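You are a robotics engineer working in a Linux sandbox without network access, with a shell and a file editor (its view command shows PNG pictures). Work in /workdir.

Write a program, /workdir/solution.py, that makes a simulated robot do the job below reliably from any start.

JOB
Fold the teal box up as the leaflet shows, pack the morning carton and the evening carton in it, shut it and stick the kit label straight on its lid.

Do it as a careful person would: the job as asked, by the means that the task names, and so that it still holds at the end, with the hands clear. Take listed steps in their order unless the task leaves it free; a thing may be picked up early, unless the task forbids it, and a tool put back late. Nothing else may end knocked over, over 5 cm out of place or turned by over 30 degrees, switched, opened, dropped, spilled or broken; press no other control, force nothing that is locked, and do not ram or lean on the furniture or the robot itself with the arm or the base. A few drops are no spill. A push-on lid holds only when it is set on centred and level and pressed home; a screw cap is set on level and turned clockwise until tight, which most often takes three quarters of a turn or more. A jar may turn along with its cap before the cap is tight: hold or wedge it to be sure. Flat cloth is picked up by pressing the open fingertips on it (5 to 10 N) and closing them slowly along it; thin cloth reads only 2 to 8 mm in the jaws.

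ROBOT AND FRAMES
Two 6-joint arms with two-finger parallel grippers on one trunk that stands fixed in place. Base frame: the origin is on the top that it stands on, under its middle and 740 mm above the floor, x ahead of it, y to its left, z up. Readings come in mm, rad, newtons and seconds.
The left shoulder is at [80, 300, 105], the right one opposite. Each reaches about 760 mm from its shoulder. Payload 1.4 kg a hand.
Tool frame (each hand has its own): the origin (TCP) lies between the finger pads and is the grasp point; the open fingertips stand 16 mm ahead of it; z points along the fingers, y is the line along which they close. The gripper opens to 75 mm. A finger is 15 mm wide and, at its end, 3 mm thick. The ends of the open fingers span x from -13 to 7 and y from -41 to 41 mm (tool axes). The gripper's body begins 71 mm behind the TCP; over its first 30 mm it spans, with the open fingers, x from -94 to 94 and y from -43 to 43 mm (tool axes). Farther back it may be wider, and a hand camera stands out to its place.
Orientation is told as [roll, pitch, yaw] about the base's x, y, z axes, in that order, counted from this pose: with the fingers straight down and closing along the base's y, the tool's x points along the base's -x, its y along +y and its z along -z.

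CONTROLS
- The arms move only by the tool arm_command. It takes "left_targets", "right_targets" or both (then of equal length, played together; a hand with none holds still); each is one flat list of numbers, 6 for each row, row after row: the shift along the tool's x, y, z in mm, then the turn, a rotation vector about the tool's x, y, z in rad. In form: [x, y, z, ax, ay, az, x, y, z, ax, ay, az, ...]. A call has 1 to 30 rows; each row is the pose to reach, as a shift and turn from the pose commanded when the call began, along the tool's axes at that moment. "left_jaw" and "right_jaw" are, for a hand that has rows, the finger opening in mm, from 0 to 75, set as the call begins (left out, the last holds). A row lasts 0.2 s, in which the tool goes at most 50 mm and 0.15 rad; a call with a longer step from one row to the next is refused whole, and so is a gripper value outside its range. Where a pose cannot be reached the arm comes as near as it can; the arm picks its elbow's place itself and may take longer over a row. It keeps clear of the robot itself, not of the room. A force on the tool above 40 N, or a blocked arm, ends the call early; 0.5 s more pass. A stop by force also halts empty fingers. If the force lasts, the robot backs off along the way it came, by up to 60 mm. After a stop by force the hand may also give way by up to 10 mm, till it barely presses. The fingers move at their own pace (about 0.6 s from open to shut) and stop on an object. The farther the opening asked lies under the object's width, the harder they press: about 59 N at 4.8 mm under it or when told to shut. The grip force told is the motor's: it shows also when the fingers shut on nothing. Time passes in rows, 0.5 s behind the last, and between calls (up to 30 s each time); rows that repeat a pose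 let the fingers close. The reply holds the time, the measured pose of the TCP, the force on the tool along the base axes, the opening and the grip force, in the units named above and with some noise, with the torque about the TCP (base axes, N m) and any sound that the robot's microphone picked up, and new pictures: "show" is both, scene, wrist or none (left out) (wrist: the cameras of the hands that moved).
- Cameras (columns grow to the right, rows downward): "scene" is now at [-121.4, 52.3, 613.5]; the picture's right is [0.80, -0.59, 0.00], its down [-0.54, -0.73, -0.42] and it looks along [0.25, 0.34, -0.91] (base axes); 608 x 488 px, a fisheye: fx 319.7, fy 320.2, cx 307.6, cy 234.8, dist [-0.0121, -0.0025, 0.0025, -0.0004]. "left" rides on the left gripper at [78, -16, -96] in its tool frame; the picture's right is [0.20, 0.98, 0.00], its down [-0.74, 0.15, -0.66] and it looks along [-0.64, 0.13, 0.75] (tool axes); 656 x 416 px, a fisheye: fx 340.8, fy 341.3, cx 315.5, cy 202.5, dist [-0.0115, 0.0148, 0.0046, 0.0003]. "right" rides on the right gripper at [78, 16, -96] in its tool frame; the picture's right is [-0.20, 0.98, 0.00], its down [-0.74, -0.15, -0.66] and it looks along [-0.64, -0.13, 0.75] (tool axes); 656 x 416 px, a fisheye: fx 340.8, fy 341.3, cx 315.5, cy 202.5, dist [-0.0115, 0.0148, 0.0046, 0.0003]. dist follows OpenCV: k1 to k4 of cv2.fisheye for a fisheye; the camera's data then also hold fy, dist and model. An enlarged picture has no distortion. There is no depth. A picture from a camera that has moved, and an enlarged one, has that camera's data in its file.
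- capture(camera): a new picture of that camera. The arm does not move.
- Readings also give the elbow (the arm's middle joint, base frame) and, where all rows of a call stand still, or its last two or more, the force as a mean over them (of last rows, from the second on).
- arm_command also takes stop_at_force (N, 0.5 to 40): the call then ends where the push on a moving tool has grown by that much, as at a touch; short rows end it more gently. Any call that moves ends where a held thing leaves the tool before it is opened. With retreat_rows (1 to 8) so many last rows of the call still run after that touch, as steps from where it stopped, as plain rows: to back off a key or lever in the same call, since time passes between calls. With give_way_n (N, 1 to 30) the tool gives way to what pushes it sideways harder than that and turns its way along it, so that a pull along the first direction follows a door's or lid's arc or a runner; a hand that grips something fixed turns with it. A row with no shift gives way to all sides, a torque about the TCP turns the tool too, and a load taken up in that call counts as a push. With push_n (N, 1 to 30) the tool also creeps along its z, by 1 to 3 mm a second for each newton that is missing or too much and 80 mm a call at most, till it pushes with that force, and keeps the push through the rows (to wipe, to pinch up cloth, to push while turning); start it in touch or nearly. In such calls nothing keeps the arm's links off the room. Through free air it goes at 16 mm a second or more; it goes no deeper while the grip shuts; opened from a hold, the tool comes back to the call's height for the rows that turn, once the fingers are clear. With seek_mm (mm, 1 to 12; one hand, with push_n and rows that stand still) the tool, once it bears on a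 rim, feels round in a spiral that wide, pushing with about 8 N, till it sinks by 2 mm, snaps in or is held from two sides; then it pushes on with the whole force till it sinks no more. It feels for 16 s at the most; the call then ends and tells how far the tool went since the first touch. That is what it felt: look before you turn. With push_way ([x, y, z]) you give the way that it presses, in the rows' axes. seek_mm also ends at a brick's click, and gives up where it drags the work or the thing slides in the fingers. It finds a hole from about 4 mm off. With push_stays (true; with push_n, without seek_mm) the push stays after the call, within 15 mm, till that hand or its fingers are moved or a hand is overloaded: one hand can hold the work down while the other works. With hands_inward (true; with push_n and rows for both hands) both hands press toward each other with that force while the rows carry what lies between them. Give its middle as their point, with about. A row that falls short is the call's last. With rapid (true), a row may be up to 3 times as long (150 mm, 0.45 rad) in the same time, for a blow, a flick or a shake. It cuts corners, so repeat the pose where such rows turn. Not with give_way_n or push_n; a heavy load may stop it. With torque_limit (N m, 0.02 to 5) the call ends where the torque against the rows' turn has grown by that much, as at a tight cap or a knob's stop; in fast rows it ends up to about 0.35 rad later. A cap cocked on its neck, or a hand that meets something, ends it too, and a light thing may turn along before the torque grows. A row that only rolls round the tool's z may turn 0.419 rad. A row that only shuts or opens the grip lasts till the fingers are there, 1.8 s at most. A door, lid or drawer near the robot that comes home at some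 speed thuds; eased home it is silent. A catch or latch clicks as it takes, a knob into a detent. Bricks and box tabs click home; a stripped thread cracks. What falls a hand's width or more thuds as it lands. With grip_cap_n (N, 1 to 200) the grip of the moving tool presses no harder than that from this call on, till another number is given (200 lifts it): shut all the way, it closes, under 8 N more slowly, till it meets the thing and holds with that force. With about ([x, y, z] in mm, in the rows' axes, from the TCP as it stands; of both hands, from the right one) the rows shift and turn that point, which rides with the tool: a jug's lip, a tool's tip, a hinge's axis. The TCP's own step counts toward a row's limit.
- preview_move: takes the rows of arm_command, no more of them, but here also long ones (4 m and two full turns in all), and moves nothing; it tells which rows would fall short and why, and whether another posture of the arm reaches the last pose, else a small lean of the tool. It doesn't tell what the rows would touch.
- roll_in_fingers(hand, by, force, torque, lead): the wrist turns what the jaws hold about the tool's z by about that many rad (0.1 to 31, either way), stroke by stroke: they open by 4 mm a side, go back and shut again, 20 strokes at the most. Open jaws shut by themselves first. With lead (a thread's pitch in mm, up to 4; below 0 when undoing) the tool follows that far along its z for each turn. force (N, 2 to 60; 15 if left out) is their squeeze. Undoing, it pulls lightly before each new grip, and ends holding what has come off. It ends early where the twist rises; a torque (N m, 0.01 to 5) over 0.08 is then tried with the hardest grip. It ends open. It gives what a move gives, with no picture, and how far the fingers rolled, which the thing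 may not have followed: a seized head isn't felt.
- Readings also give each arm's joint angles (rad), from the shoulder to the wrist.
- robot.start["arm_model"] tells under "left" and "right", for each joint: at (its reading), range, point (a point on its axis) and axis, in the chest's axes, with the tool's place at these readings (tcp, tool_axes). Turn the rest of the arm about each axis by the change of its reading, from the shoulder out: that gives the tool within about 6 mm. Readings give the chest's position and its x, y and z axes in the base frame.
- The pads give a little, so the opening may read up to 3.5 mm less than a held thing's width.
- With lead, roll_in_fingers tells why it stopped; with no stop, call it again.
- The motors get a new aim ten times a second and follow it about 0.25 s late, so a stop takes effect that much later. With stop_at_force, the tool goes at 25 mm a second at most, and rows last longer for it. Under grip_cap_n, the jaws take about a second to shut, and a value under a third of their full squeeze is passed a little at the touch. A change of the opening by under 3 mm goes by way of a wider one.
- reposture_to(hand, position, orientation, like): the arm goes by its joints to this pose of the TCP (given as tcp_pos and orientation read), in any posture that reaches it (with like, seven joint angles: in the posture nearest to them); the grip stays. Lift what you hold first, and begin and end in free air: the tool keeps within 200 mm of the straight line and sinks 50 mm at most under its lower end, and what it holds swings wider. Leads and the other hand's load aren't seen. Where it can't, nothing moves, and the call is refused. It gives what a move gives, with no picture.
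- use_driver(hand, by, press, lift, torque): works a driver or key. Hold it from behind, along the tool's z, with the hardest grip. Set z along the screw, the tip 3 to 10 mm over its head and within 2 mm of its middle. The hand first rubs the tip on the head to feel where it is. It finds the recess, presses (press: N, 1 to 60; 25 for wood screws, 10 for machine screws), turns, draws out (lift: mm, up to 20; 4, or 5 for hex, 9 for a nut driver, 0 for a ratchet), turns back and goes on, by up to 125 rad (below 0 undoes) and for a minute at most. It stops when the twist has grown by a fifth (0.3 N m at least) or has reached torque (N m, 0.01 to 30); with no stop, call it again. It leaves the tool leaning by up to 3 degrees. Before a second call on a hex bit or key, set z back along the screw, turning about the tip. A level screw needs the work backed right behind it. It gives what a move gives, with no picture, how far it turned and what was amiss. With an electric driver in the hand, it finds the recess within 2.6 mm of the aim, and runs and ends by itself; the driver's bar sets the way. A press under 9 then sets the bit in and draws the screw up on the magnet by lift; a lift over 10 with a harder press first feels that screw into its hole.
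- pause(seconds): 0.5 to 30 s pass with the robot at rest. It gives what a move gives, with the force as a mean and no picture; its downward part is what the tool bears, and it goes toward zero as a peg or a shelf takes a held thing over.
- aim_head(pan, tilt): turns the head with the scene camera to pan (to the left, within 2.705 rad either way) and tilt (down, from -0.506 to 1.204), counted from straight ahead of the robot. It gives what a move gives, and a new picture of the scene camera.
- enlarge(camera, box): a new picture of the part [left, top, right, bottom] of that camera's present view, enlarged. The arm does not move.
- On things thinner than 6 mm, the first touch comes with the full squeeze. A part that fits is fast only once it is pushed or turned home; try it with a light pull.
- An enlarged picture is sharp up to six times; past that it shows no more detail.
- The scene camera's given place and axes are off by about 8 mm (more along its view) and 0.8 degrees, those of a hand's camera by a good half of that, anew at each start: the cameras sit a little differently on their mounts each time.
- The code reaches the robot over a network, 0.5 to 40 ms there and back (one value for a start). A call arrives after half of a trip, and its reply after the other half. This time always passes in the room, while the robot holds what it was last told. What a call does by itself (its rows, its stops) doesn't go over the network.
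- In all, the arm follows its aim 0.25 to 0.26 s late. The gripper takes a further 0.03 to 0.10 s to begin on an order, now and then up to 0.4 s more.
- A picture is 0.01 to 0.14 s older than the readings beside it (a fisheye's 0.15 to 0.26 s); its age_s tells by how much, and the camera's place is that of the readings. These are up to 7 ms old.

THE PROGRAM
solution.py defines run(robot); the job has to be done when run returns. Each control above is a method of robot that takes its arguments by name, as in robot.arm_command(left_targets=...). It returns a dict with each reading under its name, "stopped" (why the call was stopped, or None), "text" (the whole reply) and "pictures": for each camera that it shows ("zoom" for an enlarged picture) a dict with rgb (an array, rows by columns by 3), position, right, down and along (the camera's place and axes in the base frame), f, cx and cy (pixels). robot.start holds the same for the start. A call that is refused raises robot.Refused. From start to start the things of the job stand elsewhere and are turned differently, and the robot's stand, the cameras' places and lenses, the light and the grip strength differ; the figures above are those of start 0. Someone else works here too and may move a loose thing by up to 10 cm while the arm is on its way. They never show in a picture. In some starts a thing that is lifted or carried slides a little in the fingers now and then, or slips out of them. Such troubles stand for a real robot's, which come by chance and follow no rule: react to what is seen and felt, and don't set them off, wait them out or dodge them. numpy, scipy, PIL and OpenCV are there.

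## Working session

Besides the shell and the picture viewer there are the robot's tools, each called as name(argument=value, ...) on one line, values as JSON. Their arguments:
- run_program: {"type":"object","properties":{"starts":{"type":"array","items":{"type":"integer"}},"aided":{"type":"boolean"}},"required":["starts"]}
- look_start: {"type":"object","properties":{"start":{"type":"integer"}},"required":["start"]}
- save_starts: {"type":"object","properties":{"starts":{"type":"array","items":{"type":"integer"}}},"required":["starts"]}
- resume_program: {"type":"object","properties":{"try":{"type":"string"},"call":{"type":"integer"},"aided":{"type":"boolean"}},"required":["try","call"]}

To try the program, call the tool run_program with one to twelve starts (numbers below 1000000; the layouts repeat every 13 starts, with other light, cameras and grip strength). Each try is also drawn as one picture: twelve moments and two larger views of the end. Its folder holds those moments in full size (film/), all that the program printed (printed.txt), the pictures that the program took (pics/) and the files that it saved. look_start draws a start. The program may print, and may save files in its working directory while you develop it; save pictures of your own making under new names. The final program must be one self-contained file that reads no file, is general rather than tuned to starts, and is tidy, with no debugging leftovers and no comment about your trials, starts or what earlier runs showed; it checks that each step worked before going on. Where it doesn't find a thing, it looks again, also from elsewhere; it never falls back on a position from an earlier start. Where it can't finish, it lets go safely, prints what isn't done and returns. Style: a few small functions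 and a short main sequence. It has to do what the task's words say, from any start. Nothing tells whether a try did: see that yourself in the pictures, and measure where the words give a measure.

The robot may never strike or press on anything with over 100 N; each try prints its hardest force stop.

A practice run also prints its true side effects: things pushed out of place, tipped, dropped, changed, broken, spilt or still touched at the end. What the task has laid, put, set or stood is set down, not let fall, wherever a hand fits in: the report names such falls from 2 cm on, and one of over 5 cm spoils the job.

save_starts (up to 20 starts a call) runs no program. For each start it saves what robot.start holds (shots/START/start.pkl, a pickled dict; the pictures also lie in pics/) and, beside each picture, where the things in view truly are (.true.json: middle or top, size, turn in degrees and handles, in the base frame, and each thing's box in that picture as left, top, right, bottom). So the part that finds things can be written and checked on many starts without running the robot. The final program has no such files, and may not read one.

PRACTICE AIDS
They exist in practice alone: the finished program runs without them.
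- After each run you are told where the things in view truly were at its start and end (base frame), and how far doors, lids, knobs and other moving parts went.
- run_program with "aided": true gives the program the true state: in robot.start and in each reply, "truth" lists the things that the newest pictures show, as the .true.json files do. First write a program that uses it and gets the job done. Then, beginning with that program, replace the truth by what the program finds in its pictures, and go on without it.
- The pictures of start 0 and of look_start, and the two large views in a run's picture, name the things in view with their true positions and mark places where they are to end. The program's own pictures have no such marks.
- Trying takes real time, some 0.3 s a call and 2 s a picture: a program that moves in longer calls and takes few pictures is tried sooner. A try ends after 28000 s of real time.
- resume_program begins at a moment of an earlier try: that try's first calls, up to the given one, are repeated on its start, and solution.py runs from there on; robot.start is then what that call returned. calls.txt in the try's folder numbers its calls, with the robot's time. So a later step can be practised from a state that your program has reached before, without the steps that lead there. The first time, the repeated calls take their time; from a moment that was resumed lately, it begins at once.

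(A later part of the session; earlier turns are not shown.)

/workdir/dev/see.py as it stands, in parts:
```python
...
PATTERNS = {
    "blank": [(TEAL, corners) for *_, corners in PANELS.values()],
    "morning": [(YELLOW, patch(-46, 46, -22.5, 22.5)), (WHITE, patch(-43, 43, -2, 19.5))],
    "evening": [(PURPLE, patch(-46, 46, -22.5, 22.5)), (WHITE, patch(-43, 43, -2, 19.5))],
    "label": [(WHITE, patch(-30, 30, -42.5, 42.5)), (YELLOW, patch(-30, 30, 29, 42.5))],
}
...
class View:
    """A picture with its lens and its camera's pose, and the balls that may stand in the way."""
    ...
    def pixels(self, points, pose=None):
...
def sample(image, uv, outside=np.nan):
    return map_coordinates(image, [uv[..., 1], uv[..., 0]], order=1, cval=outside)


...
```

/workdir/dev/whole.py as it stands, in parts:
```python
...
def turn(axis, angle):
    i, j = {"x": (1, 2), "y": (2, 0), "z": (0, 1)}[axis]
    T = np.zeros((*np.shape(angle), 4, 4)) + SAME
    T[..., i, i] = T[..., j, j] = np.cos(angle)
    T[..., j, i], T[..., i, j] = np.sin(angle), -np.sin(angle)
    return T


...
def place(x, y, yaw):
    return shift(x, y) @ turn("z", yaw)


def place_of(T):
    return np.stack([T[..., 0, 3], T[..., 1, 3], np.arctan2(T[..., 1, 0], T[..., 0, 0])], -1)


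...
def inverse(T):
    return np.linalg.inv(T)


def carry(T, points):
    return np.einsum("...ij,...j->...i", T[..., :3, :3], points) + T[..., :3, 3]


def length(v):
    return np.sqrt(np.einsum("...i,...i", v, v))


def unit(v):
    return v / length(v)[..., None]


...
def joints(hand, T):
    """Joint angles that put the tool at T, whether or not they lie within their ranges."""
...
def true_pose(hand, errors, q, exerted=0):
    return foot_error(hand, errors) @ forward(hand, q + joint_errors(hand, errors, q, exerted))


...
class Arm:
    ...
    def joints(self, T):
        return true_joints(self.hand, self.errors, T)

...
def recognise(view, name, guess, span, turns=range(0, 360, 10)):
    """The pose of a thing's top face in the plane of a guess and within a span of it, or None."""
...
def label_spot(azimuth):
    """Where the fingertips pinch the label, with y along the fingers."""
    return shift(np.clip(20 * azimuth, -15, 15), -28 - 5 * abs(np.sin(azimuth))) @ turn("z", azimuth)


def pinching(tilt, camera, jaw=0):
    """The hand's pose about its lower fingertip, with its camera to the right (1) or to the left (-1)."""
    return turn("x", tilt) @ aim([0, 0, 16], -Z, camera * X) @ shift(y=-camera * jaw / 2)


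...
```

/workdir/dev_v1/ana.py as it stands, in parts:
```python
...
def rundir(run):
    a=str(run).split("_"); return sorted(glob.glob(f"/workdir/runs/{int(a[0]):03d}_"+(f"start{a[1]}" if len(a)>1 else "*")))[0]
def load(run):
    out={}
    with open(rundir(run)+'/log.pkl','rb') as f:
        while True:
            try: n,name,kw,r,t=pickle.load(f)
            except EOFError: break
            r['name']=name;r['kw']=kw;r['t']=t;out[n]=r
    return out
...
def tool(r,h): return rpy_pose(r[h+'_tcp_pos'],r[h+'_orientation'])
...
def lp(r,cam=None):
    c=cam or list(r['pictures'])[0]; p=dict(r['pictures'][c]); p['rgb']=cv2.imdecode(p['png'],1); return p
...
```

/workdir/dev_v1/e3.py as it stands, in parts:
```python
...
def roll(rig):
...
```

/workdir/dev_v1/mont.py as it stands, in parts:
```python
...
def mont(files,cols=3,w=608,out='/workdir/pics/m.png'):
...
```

```bash
cd /workdir/dev; sed -n '/^def match/,/^def /p' see.py; sed -n '/^class View/,/^def /p' see.py; grep -n -B1 -A8 "^PATTERNS" see.py; python3 - <<'E'
from ana import *
ims=[lp(load(r)[n])['rgb'] for r,n in (('76_37',582),('75_1',556))]
print([i.shape for i in ims]);mont([cv2.resize(i,(450,450)) for i in ims],2,450)
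E
```

```text
def match(view, name, guess, span, angles, cell):
    """How well a thing's pattern fits, 1 at best, and where: in the plane of a guess and within a span of it."""
    used = sorted({colour for colour, _ in PATTERNS[name]})
    n, m = int((length(outline(name)).max() + 15) / cell), int(span / cell)
    steps = np.arange(-n - m, n + m + 1) * cell
    seen, found = view.plan(np.ascontiguousarray(view.colours[..., used]), guess, steps, steps), []
    for turned in turn("z", np.radians(angles)):
        filled = np.zeros((2 * n + 1, 2 * n + 1, len(used)), np.float32)
        for colour, corners in PATTERNS[name]:
            corners = 16 * (corners @ turned[:2, :2].T / cell + n)
            cv2.fillConvexPoly(filled, corners.astype(np.int32), [float(colour == c) for c in used], shift=4)
        filled = filled.squeeze()
        rim = cv2.GaussianBlur(filled, (0, 0), 0.7) - cv2.GaussianBlur(filled, (0, 0), 5)
        _, score, _, (i, j) = cv2.minMaxLoc(cv2.matchTemplate(seen, rim / (rim * filled).sum(), cv2.TM_CCORR))
        found.append((score, guess @ shift((i - m) * cell, (j - m) * cell) @ turned))
    return best(found)


def cover(view, camera, folds, shrink=1):
class View:
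    """A picture with its lens and its camera's pose, and the balls that may stand in the way."""

    def __init__(self, picture, error=SAME, screens=np.zeros((0, 4))):
        self.lens, self.rgb, self.screens = picture, picture["rgb"], screens
        axes = np.transpose([picture["right"], picture["down"], picture["along"]])
        self.pose = frame(Rotation.from_matrix(axes).as_matrix(), picture["position"]) @ error
        self.red, self.green, self.blue = cv2.split(cv2.GaussianBlur(self.rgb.astype(np.float32), (0, 0), 0.7))
        self.teal = np.minimum(self.green, self.blue + 10) - self.red

    @cached_property
    def colours(self):
        """How surely each pixel is teal, yellow, purple and white."""
        r, g, b = self.red, self.green, self.blue
        top, low = np.maximum(np.maximum(r, g), b) + 15, np.minimum(np.minimum(r, g), b)
        tints = [self.teal / top / 0.5, (np.minimum(r, g) - b) / np.minimum(top, 140) / 0.7, np.minimum(2.5 * (r - g), b - g) / top / 0.3]
        tints = np.clip(3 * np.dstack(tints) - 1, 0, 1)
        return np.dstack([tints, np.clip(3 * low / np.percentile(low, 99.7) - 1.2, 0, 1) * (1 - tints.max(2))]).astype(np.float32)

    def pixels(self, points, pose=None):
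        d = carry(inverse(self.pose if pose is None else pose), points)
        if self.lens.get("model") == "fisheye":
            aside = np.maximum(length(d[..., :2]), 1e-9)
            angle = np.arctan2(aside, d[..., 2])
            scale = angle * np.polyval([*self.lens["dist"][::-1], 1], angle**2) / aside
        else:
            scale = 1 / np.maximum(d[..., 2], 1e-6)
        focus = [self.lens["f"], self.lens.get("fy", self.lens["f"])]
        return d[..., :2] * scale[..., None] * focus + [self.lens["cx"], self.lens["cy"]]

    def plan(self, image, plane, xs, ys):
        """The image as it lies in the xy plane of a frame, rows along ys."""
        uv = self.pixels(carry(plane, np.stack(np.meshgrid(xs, ys, [0]), -1)[:, :, 0])).astype(np.float32)
        return cv2.remap(image, uv[..., 0], uv[..., 1], cv2.INTER_LINEAR)

    def screened(self, points):
        rays, middles = points - self.pose[:3, 3], self.screens[:, :3] - self.pose[:3, 3]
        along = unit(rays) @ middles.T
        return ((length(middles) ** 2 - along**2 < self.screens[:, 3] ** 2) & (along < length(rays)[..., None] + 20)).any(-1)


def outline(name):
12-# What the things look like from above: coloured polygons, of which the later ones cover the earlier.
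13:PATTERNS = {
14-    "blank": [(TEAL, corners) for *_, corners in PANELS.values()],
15-    "morning": [(YELLOW, patch(-46, 46, -22.5, 22.5)), (WHITE, patch(-43, 43, -2, 19.5))],
16-    "evening": [(PURPLE, patch(-46, 46, -22.5, 22.5)), (WHITE, patch(-43, 43, -2, 19.5))],
17-    "label": [(WHITE, patch(-30, 30, -42.5, 42.5)), (YELLOW, patch(-30, 30, 29, 42.5))],
18-}
19-TIP_MARKS = np.array([[5.7, 38.3, 15.0], [5.7, -38.3, 15.0]])
20-
21-
[(608, 608, 3), (608, 608, 3)]
```

View /workdir/pics/m.png

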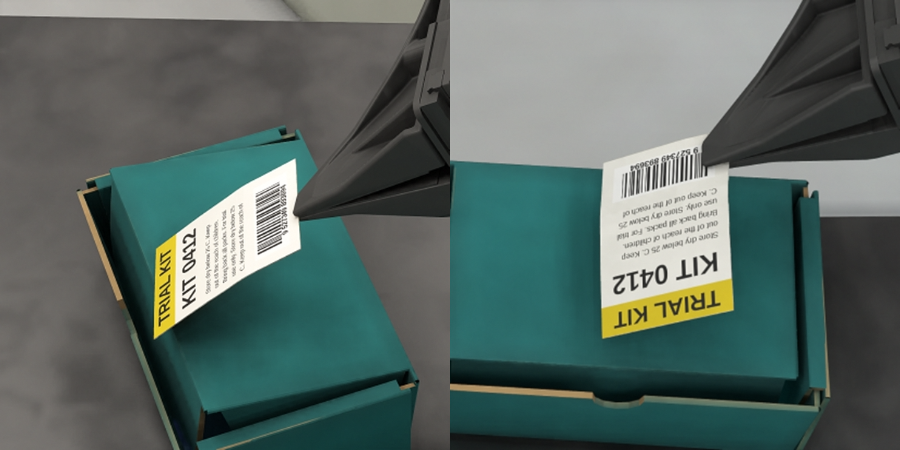

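```bash
cd /workdir/dev; sed -n '/^def outline/,/^def match/p' see.py | head -8; sed -n '/^def rough_fit/,$p' see.py
```

```text
def outline(name):
    return np.array([(x, y, 0.0) for _, corners in PATTERNS[name] for x, y in corners])


def sample(image, uv, outside=np.nan):
    return map_coordinates(image, [uv[..., 1], uv[..., 0]], order=1, cval=outside)


def rough_fit(view, box, folds, ranges):
    """The box's place near a guess and its folds within their ranges, by the area that they cover."""
    agreement = overlap(view, box)
    for size in (1, 0.5):
        for name, (low, high) in ranges.items():
            angles = np.r_[folds.get(name, 0), np.arange(low, high + 1, 5)]
            folds = best((agreement(box, {**folds, name: a}) - 0.5 * abs(a - angles[0]), {**folds, name: a}) for a in angles)[1]
        for step in np.diag([6, 6, 0.04]) * size:
            box = best((agreement(box @ place(*n * step), folds) - abs(n), box @ place(*n * step)) for n in range(-4, 5))[1]
    return box, folds


def fit_box(view, box, folds, ranges):
    """The box's place and folds in a view, and the share of its visible edges that bear them out."""
    box, folds = rough_fit(view, box, folds, ranges)
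    spreads = [6 if name in ranges else 2 if folds.get(name) else 0.2 if name == "base" else 1 for name in PANELS]

    def unpack(v):
        return box @ place(*v[:3] * [10, 10, 0.07]), {n: folds.get(n, 0) + d for n, d in zip(PANELS, v[3:] * spreads)}

    def misses(v):
        B, angles = unpack(v)
        off = edge_misses(view, inverse(B) @ view.pose, angles, edges) / (0.2 * reach)
        return np.r_[2 * v, off / (1 + off**2) ** 0.35]

    v = np.zeros(3 + len(spreads))
    for reach in (14, 8, 4, 2.5):
        B, angles = unpack(v)
        edges, share = find_edges(view, inverse(B) @ view.pose, angles, reach)
        v = least_squares(misses, v, method="lm", ftol=1e-2).x
    return *unpack(v), share


def sight_fingertips(views, camera):
    """Pixels of the two open fingertips, which alone stay dark in all of a hand's views."""
    bright, tips = np.sort([view.rgb[..., 1] for view in views], 0)[-2].astype(np.float32), []
    for mark in TIP_MARKS:
        tip, root = views[0].pixels([mark, mark + [-4, 3 * np.sign(mark[1]), -35]], camera)
        u, v = np.round(tip).astype(int)
        about = cv2.resize(bright[v - 45:v + 75, u - 60:u + 60], None, fx=4, fy=4, interpolation=cv2.INTER_CUBIC)
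        dark = about < (np.percentile(about, 5) + np.percentile(about[:100], 30)) / 2
        _, labels, stats, _ = cv2.connectedComponentsWithStats(dark.astype(np.uint8))
        rows, columns = np.nonzero(labels == 1 + stats[1:, cv2.CC_STAT_AREA].argmax())
        spots = (np.c_[columns, rows] - 1.5) / 4 + [u - 60, v - 45]
        ahead = spots @ unit(tip - root)
        tips.append(spots[ahead > ahead.max() - 1.5].mean(0))
    return np.array(tips)
```

```bash
cd /workdir/dev; head -12 see.py; cat > n_.py <<'E'
from ana import *
from lab import *

def fit_held_label(view, fingers, label, dbg=None):
    """Where a label would lie if it were flat; it hangs from the fingertips in an arc."""
    corners = np.c_[PATTERNS["label"][0][1], np.zeros(4)]
    rim = np.linspace(corners, np.roll(corners, 1, 0), 14)[1:-1].reshape(-1, 3)
    outward = np.sign(rim) * np.isclose(np.abs(rim), corners.max(0))
    held, scale = inverse(fingers) @ label, view.lens["f"] / length((fingers - view.pose)[:3, 3])
    paper = grey_closing(np.minimum(view.red, view.green), int(4 * scale))

    def unpack(v):
        return held @ place(*v[:3] * [8, 8, 0.2])

    def hanging(v, points):
        flat, way = carry(unpack(v), points), unit(carry(turn("z", 0.3 * v[3]) @ unpack(v), 0 * Z))
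        reach = (flat @ way).clip(0)[:, None]
        slope = 0.04 * v[4] + 0.0015 * (1 + v[5]) * reach
        return view.pixels(carry(fingers, flat + reach * ((np.cos(slope) - 1) * way - np.sin(slope) * Z)))

    def misses(v):
        inside, outside = (sample(soft, hanging(v, rim + side * blur * outward), 0) for side in (-1, 1))
        return np.r_[0.1 * v, np.sqrt(1 - (inside - outside) / 255)]

    v = np.zeros(6)
    for blur in (5, 2.5, 1):
        soft = cv2.GaussianBlur(paper, (0, 0), blur * scale)
        v = minimize(lambda v: (misses(v)**2).sum(), v, method="Powell", options=dict(xtol=1e-2, ftol=1e-4)).x
        print(blur, v.round(2).tolist(), (misses(v)**2).sum())
    if dbg is not None:
        im=view.rgb.copy()
        for p in hanging(v,rim): cv2.circle(im,tuple(int(x) for x in p),2,(255,0,0),-1)
        dbg.append(im)
    return fingers @ unpack(v)
from scipy.ndimage import grey_closing
from scipy.optimize import minimize
ims=[]
for run,n,az,cam in (('76_37',582,-30,None),('75_1',556,-90,None)):
    L=load(run);d=rundir(run)
    sv=pickle.load(open(sorted(glob.glob(d+'/*.save'),key=lambda f:float(f.split('/')[-1][:-5]))[-1],'rb'))
    err=sv['arms']['right']['errors']
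    r=[L[k] for k in range(n-4,n) if 'right_tcp_pos' in L[k]][-1]
    T=true_pose('right',err,joints('right',tool(r,'right')))
    cam=1 if T[2,1]<0 else -1
    view=View(lp(L[n]),sv['scene_error']);spot=label_spot(np.radians(az))
    fingers=T@inverse(pinching(np.pi/2,cam));guess=fingers@inverse(spot);print(cam,fingers[2,2])
    seen=recognise(view,'label',guess,25,range(-40,41,8));print(place_of(inverse(guess)@seen)*[1,1,57.3])
    for s in (seen,guess@place(6,-5,0.2)):
        t=time.time();f=fit_held_label(view,fingers,s,ims);print(place_of(inverse(guess)@f)*[1,1,57.3],time.time()-t)
mont([cv2.resize(i,(450,450)) for i in ims[::2]],2,450)
E
python3 n_.py
```

```text
from box import *

# ---- Pictures ----

TEAL, YELLOW, PURPLE, WHITE = range(4)


def patch(left, right, low, high):
    return [(left, low), (right, low), (right, high), (left, high)]


# What the things look like from above: coloured polygons, of which the later ones cover the earlier.
-1 0.8643025226751295
[ 0.1  4.  -7. ]
5 [0.38, 0.45, -0.64, 1.69, 0.16, -0.17] 31.06463711704318
2.5 [0.44, 0.51, -0.69, 0.99, 0.13, -0.21] 30.594613436773802
1 [0.49, 0.51, -0.71, 0.82, 0.26, -0.23] 32.04429492007543
[  4.5   7.6 -15.1] 0.1647500991821289
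5 [-0.09, 1.34, -2.11, 4.97, -2.86, 3.8] 31.36815789279965
2.5 [0.04, 1.5, -2.25, 4.55, -4.35, 3.83] 32.94140634633759
1 [0.14, 1.53, -2.29, 4.56, -4.36, 3.8] 36.198580248051954
[  4.6   7.2 -14.7] 0.18510222434997559
-1 0.8645097017151127
[ 1.  1. -0.]
5 [0.21, -0.3, -0.1, 0.82, -1.08, 0.07] 32.67099701740828
2.5 [0.23, -0.33, -0.18, 0.09, -0.65, 0.06] 32.507384745492104
1 [0.34, -0.41, -0.14, -0.41, 2.08, -0.77] 33.02364366568398
[ 3.7 -2.2 -1.6] 0.2823300361633301
5 [-0.32, 0.48, -1.09, 0.96, -1.8, 0.39] 32.67988196790584
2.5 [-0.34, 0.47, -1.17, 0.37, -1.44, 0.33] 32.54344585858067
1 [-0.33, 0.45, -1.22, 0.07, -1.21, 0.31] 33.445690973332844
[ 2.7 -2.  -2.5] 0.1825730800628662
```

View /workdir/pics/m.png

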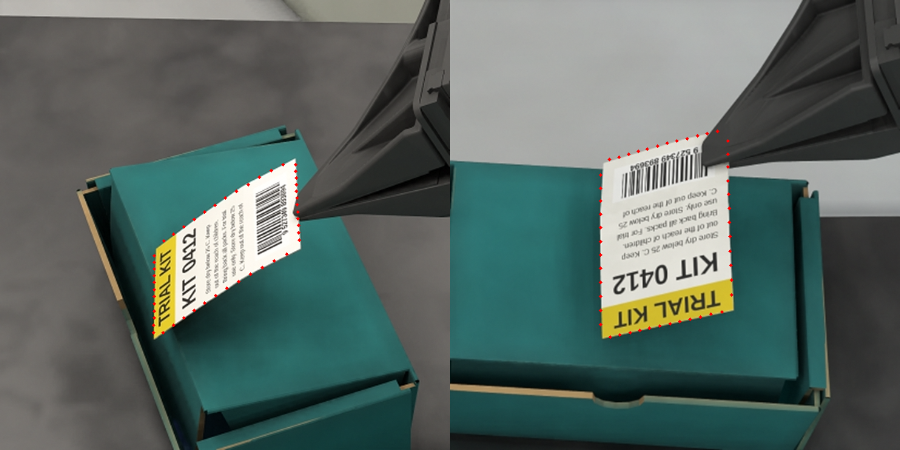

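```bash
cd /workdir/dev; head -14 kin.py; grep -n "import" box.py cal.py plan.py lay.py fold.py | grep -v "import \*"; cat plan.py; sed -n '/^def take_hold/,/^def /p;/^def grip_front/,/^def /p;/^def grip_side/,/^def /p' fold.py; cat g_.py
```

```text
import itertools
from functools import cached_property, partial

import cv2
import numpy as np
from scipy.ndimage import map_coordinates, maximum_filter, median_filter
from scipy.optimize import least_squares
from scipy.spatial.transform import Rotation

# ---- Poses: 4 x 4 matrices in millimetres, singly or stacked ----

X, Y, Z = np.eye(3)
SAME = np.eye(4)

from find import *

# ---- Choosing the box's place by rehearsing a step ----

# The mast and the arms' feet as posts; flat card slides under them.
FEET = np.array([(18, 0, 26, 400, 0.25), *((76, s * y, 26, 150, 0) for s in (1, -1) for y in range(220, 381, 32))])


class StandIn(Arm):
    """An arm that only notes the stations that it is sent to."""

    pose = property(lambda self: self.goal)
    felt = property(lambda self: self.push)

    def travel(self, station, jaw=None):
        self.release()
        self.rig.play({self: self.way([station], 999)[-1:]}, jaw)

    def park(self):
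        self.release()
        self.rig.busy.pop(self.hand, None)


class Rehearsal(Rig):
    """Goes through a step without the robot, to tell how much room the arms would have with the box at other places."""

    def __init__(self, rig, hand, step):
        super().__init__(rig.robot)
        self.real, self.folds, self.borders, self.walls = rig, dict(rig.folds), 0 * LANES, rig.walls
        self.arms, self.busy, self.moments = {hand: StandIn(self, hand) for hand in SIDE}, {}, []
        self.shapes = {tuple(self.folds.items())}
        self.swept = {}
        step(self.arms[hand])
        for arm in self.in_turn():
            arm.park()

    def check(self, good, complaint):
        pass

    def call(self, control, **arguments):
        pass

    def will_sweep(self, **folds):
        self.swept = folds

    def play(self, paths, jaw=None, cap=200):
        self.shapes.add(tuple(self.folds.items()))
        rim = np.vstack([folded({**self.folds, **folds})[::6] for folds in [{}] + [self.swept] * bool(self.swept)])
        tall = rim[rim[:, 2] > 100]
        for arm, path in paths.items():
            arm.jaw = arm.jaw if jaw is None else jaw
            for arm.goal, arm.push in path[::-5][::-1]:
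                self.busy[arm.hand] = arm.goal, arm.push, arm.jaw
                self.moments.append((dict(self.busy), tall))

    def room(self, places):
        rooms, known = [], {}
        for moment, tall in self.moments:
            for hand, (T, push, jaw) in moment.items():
                if id(T) not in known:
                    arm = self.real.arms[hand]
                    q = arm.joints(places @ T)
                    # The robot keeps clear of itself by the poses that it is told, which lead by what the joints give.
                    led = q + give(hand, q, places[..., :3, :3] @ push)
                    known[id(T)] = own = balls(hand, np.stack([joints(hand, places @ T), led]))
                    rooms += [arm.room(places @ T, jaw), leeway(led) + 12, body_gap(own).min(0) - 5]
                if len(tall) and (id(T), len(tall)) not in known:
                    known[id(T), len(tall)] = card = as_balls(carry(places[..., None, :, :], tall))
                    rooms.append(gap(known[id(T)][0][FOREARM_BALLS], card) + 5)
            if len(moment) == 2:
                rooms.append(gap(*(known[id(T)][..., :13, :] for T, *_ in moment.values())).min(0))
        self.rooms = rooms  # dev
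        return np.min(rooms, 0)


def crowding(places, points, posts, low=22):
    """How badly points of the box would be in the way of posts at each of the places; low posts matter less."""
    spots = as_balls(carry(places[..., None, :, :], points))
    return np.max([((25 - post_gap(spots, post[None])) / 10) ** 3 * min(post[3] / low, 1) for post in posts], 0, initial=0)


def overhang(rig, places, points):
    """How far points of the box lie beyond the free table."""
    spots = carry(places[..., None, :, :], np.array(points, float))
    return (spots[..., 0] - np.interp(spots[..., 1], LANES, rig.borders)).max(-1)


def ill_luck(rig, attempt, places):
    """How often an attempt has gone wrong with the box at about each of the places."""
    return sum(np.exp(-length(place_of(inverse(B) @ places) / [30, 30, 0.2]) ** 2) for failed, B in rig.mishaps if failed == attempt)


def judge(rig, hand, step, spare=8):
    """A function that tells how good places of the box are for a step: by the room, up to 15, less what speaks against them."""
    rehearsal = Rehearsal(rig, hand, step)
    rims = np.array([folded(dict(folds))[::5] for folds in rehearsal.shapes])
    passed, raised = (np.unique(np.vstack(points), axis=0) for points in (rims, rims[:, rims[..., 2].max(0) > 15]))

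    def merit(places):
        over = overhang(rig, places, [(-70, 51.5, 0), (70, 51.5, 0)]) + spare - 13 * (rig.folds.get("back", 0) > 60)
        against = crowding(places, passed, rig.obstacles()) + crowding(places, raised, FEET) + 2 * np.maximum(over, 0)
        remote = np.maximum(np.abs(places[..., :2, 3]) - [335, 190], 0).sum(-1) / 14
        return np.minimum(rehearsal.room(places), 15) - against - remote - 6 * ill_luck(rig, (step, hand), places)

    return merit


def all_of(*merits):
    return lambda places: np.min([merit(places) for merit in merits], 0)


def any_of(*merits):
    return lambda places: np.max([merit(places) for merit in merits], 0)


def best_place(rig, merit, start):
    """The best merit that a random search finds not needlessly far from a start, and its place."""
    draw, fittest = rig.chance.uniform, start[None]
    others = np.vstack([place_of(start) + draw(-1, 1, (200, 3)) * [70, 150, 0.6], draw([160, -280, -2.4], [340, 280, -0.75], (300, 3))])
    for spread in (0.6, 0.3, 0.12, 0):
        places = np.concatenate([fittest, place(*others.T)])
        scores = merit(places) - length(place_of(inverse(start) @ places) * [0.02, 0.02, 3])
        fittest = places[np.argsort(-scores)[:5]]
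        others = place_of(fittest).repeat(50, 0) + spread * draw(-1, 1, (250, 3)) * [70, 150, 0.6]
    return scores.max(), fittest[0]
def grip_front(arm, grip=on_front):
    """Takes the leaning front wall between the upright fingers, which sets it upright, and presses it onto the table."""
    def astride_front(slope, above=0):
        return shift(*arm.rig.box[:3, 1] * (3 - 45 * np.cos(np.radians(slope)))) @ grip(arm, 85, above=above - 2)[0], 0 * Z

    slope = arm.rig.folds.get("front", 54)
    arm.travel(astride_front(slope, 50), jaw=50)
    arm.move(astride_front(slope), step=14)
    arm.pinch(40, 1, 6)
    arm.grip, arm.rig.folds["front"], rest = grip, 90, max(slope - 2, 62)
    arm.will_leave((astride_front(rest, 5), 50), (astride_front(rest, 50), 50), springs={"front": rest})
    if slope < 60:
        arm.move(grip(arm), grip(arm, 100, 6), rest=20)
    arm.move(grip(arm), grip(arm, force=8))
    arm.rig.note("gripped", arm, point=CORNER)  # dev


def grip_side(arm):
def grip_side(arm):
    """Clamps a finished side wall, and with it the ears within."""
    before = shift(*arm.rig.box[:3, :3] @ [15 * arm.side, -35, 0]) @ on_side(arm, lifted=60)[0], 0 * Z
    arm.travel(before, jaw=34)
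    arm.move(on_side(arm, lifted=50), on_side(arm), step=14)
    arm.pinch(45, 6.5, 12)
    arm.grip = on_side
    arm.will_leave((on_side(arm, lifted=50), 30), (before, 30))
    arm.move(on_side(arm, force=8))
    arm.rig.note("clamped", arm)  # dev


def take_hold(arm, grip):
def take_hold(arm, grip):
    if arm.grip is not grip:
        arm.rig.park()
        locate(arm.rig)
        if grip is on_side:
            grip_side(arm)
        else:
            grip_front(arm, grip)
        locate(arm.rig)


def fold_flap(arm, name, at, force, top):
from ana import *
import re
np.set_printoptions(precision=2,suppress=True,linewidth=200)
for s in sys.argv[2:]:
    L=load(sys.argv[1]+'_'+s)
    for n,r in L.items():
        t=[l for l in r.get('text','').split('\n') if 'out of reach' in l or 'would meet' in l]
        if t:
            h='left' if t[0].startswith('left') else 'right'
            q=joints(h,tool(r,h));b=balls(h,q);o='left' if h=='right' else 'right'
            print(s,n,h,q,tool(r,h)[:3,3].round(),'body',round(body_gap(b)),'lee',round(leeway(q)),'other',round(gap(b,balls(o,joints(o,tool(r,o))))),re.sub(r'(\d+, )+','..',t[0])[50:260])
```

```bash
cd /workdir/dev; sed -n '258,297p' ../runs/077_start50/out.txt | cut -c1-190 | sed -e 's/lI86 lT93//' -e 's/box\[[^ ]* //'
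```

```text
[533] located q0.94 B(337.6 118.0 -121.1) err(-0.0 3.3 0.2) B90/90 
[543] located q0.93 B(339.0 118.7 -121.1) err(0.6 2.9 0.2) B89/90 lid3/1 
=== call 544 t=1369 real=2361 shut_box
[544] >> shut_lid right 7  
[544] better right 14 [ 303.4  117.3 -122.7]  
[545] slid [ 303.4  117.3 -122.7] l:(86.7 -7.1 31.2) e(0.5 3.2 5.2) F(0.2 2.0 -9.8) w8.6  B90 F84 lI86 lT94 lW100 rI86 tuck57
[546] located q0.94 B(306.5 121.0 -121.5) err(1.1 2.7 -0.2) B91/90 
[550] located q0.93 B(306.8 121.2 -121.5) err(0.8 2.9 -0.2) B91/90 
[553] rim held l:(80.5 -10.2 67.7) e(-3.9 -0.6 4.0) F(0.1 -0.0 -12.2) w0.0  B90 F84  lW100 rW97 tuck56
[556] lid [90. 16. 16. -4. 75.  1.  0.] [-0.6 -5.6  0.7] r:(30.6 35.1 140.3) e(0.6 6.0 -0.8) F(0.3 -1.4 0.2) w75.1  F84  lW100 lid8 rT93 rW97 tuck56
[557] lid [90. 32. 16. -8. 75.  1.  0.] [ 0.7 -6.6 -0.1] r:(31.4 15.9 135.1) e(2.1 13.3 2.4) F(-0.6 -2.8 -1.0) w75.1  F84  lW100 lid20 rT93 rW97 tuck56
[558] lid [ 90.  48.  16. -12.  75.   2.   0.] [ 1.  -0.1 -0.8] r:(30.9 -8.4 121.0) e(0.8 8.1 2.9) F(-0.4 -2.2 -1.6) w75.1  F84  lW100 lid40 rT93 rW97 tuck56
[559] lid [90. 48. 35. -6. 62.  2.  1.] [-0.7  8.8 -0.5] r:(32.0 -4.2 107.0) e(0.9 -1.8 2.4) F(-0.9 -0.5 -3.2) w62.1   lW100 lid45 rT93 rW97 tuck68
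[560] lid [84. 48. 36.  3. 51.  1.  2.] [-1.1 13.9  0.5] r:(30.7 1.4 107.2) e(0.3 -16.7 -0.5) F(-0.5 2.7 -2.5) w51.3   lW100 lid45 rI86 rT93 rW97 tuck92
[561] lid [84. 49. 37. 11. 41.  1.  3.] [-2.  13.8  2.6] r:(31.2 1.1 103.1) e(1.9 -22.1 -3.6) F(-0.5 4.5 -2.1) w41.6   lW100 lid47 rI86 rT93 rW97 tuck116
[562] lid [84. 63. 37. 22. 41.  1.  2.] [-2.2 12.5  5.1] r:(31.2 -7.3 88.2) e(3.9 -20.3 -9.7) F(-0.4 4.3 -0.0) w41.4  F84  lW100 lid61 rT93 rW97 tuck116
[563] lid [86. 72. 37. 18. 41.  2.  2.] [ 1.2  2.2 -0.3] r:(30.8 -5.2 88.0) e(5.7 -10.5 -4.1) F(-2.3 3.2 -4.0) w41.2  F84  lW100 lid61 rT93 rW97 tuck116
[564] lid [90. 76. 30.  3. 70.  2.  0.] [  1.7 -15.5  -2.9] r:(30.2 0.4 84.5) e(3.9 8.9 -1.0) F(-0.9 -1.7 -3.0) w69.6  F84  lW100 lid61 rT93 rW97 tuck79
[565] lid [88. 86. 26.  0. 70.  4.  0.] [  0.6 -10.3  -1.3] r:(30.4 -8.0 72.7) e(2.4 18.4 -0.7) F(0.5 -2.8 -3.1) w69.6  F84  lW100 lid77 rT93 rW97 tuck66
[566] lid [85 96 22  0 70  9  0] [ 2.5 -9.5 -2.8] r:(30.1 -10.5 67.4) e(1.6 17.4 4.5) F(-1.0 -2.1 -9.9) w69.6  F84  lW100 lid84 rT93 rW97 tuck40
[572] located q0.86 B(303.3 122.1 -123.4) err(0.4 3.4 -0.1) B86/85 lid50/51 
=== call 573 t=1452 real=2482 shut_box
TROUBLE the lid springs open []
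[573] then l:(231.7 -122.3 209.2) e(-2.1 -1.6 0.5) F(0.7 0.5 -0.6) w0.0 r:(407.4 302.0 207.6) e(0.5 0.2 -1.1) F(0.0 -0.6 0.7) w69.6  B85 F85  lW100 lid51 tuck66
[574] located q0.87 B(303.6 122.3 -123.4) err(0.0 3.5 -0.1) B86/85 lid50/51 lW65/100 rW95/97 
[574] >> shut_lid right 12  
[575] located q0.86 B(303.3 122.1 -123.4) err(0.4 3.4 -0.1) B86/85 
[578] rim held l:(79.9 -10.9 67.5) e(-4.5 -1.3 3.7) F(0.1 0.1 -12.4) w0.0  B85 F85  lW100 lid51 rT93 rW97 tuck66
[581] lid [87. 53. 16. -0. 75.  1.  0.] [-2.1 -1.6  1.6] r:(32.1 -7.7 112.7) e(2.1 1.7 -2.1) F(-0.0 -0.6 -0.1) w74.5  F84  lW100 lid56 rT93 rW97 tuck66
[582] lid [89. 56. 16. -1. 75.  1.  0.] [-3.2 -0.2  2.4] r:(32.3 -14.2 106.0) e(4.4 2.0 -5.6) F(0.3 -0.7 0.1) w74.5  F84  lW100 lid62 rT93 rW97 tuck66
[583] lid [90. 59. 16. -1. 75.  2.  0.] [ 0.1  0.6 -0.1] r:(29.5 -19.8 103.7) e(4.8 1.4 -5.2) F(-0.0 -0.8 -0.5) w74.5  F84  lW100 lid66 rT93 rW97 tuck66
[584] lid [90. 59. 35.  5. 62.  2.  1.] [-1.9  1.7  1.5] r:(30.7 -4.5 91.3) e(6.0 -0.2 -7.7) F(-0.2 -0.2 -0.9) w61.6  F84  lW100 lid68 rT92 rW97 tuck66
[585] lid [84. 59. 36. 14. 51.  1.  2.] [-0.4  7.7  1.7] r:(28.7 -0.0 94.7) e(5.7 -8.3 -10.4) F(0.6 1.9 1.0) w50.7  F84  lW100 lid68 rT92 rW97 tuck84
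[586] lid [84. 60. 37. 22. 41.  1.  3.] [0.9 6.9 1.4] r:(28.6 0.3 95.4) e(5.6 -14.7 -9.8) F(-0.4 3.9 -0.2) w40.9  F84  lW100 lid68 rT92 rW97 tuck107
[587] lid [84. 63. 37. 22. 41.  1.  2.] [0.9 5.7 1.1] r:(28.5 -0.3 92.9) e(4.6 -13.4 -9.6) F(0.0 3.2 0.3) w40.8  F84  lW100 lid69 rT92 rW97 tuck108
[588] lid [86. 72. 37. 18. 41.  2.  2.] [ 0.4  1.  -0. ] r:(28.8 -3.0 83.8) e(4.0 -8.2 -8.4) F(-0.1 2.5 -1.2) w40.8  F84  lW100 lid74 rT92 rW97 tuck101
[589] lid [90. 76. 30.  3. 70.  2.  0.] [ -0.2 -17.2  -1.8] r:(31.1 2.4 82.1) e(5.8 10.9 -3.6) F(-0.5 -1.9 -2.7) w70.0  F84  lW100 lid75 rT92 rW97 tuck92
[590] lid [88. 86. 26.  0. 70.  4.  0.] [-4.1 -6.   2.5] r:(32.8 -12.2 65.0) e(7.7 14.1 -9.8) F(0.5 -2.1 -2.1) w70.0  F84  lW100 lid86 rW97 tuck93
[591] lid [85 96 22  0 70  9  0] [-2.8 -5.2  1.6] r:(33.4 -14.7 59.4) e(10.4 13.1 -8.1) F(-0.5 -1.3 -7.9) w69.9  F84  lW100 lid91 rW97 tuck88
[597] located q0.92 B(303.9 122.0 -123.0) err(-0.1 2.5 -0.7) B92/91 lid90/91 
```

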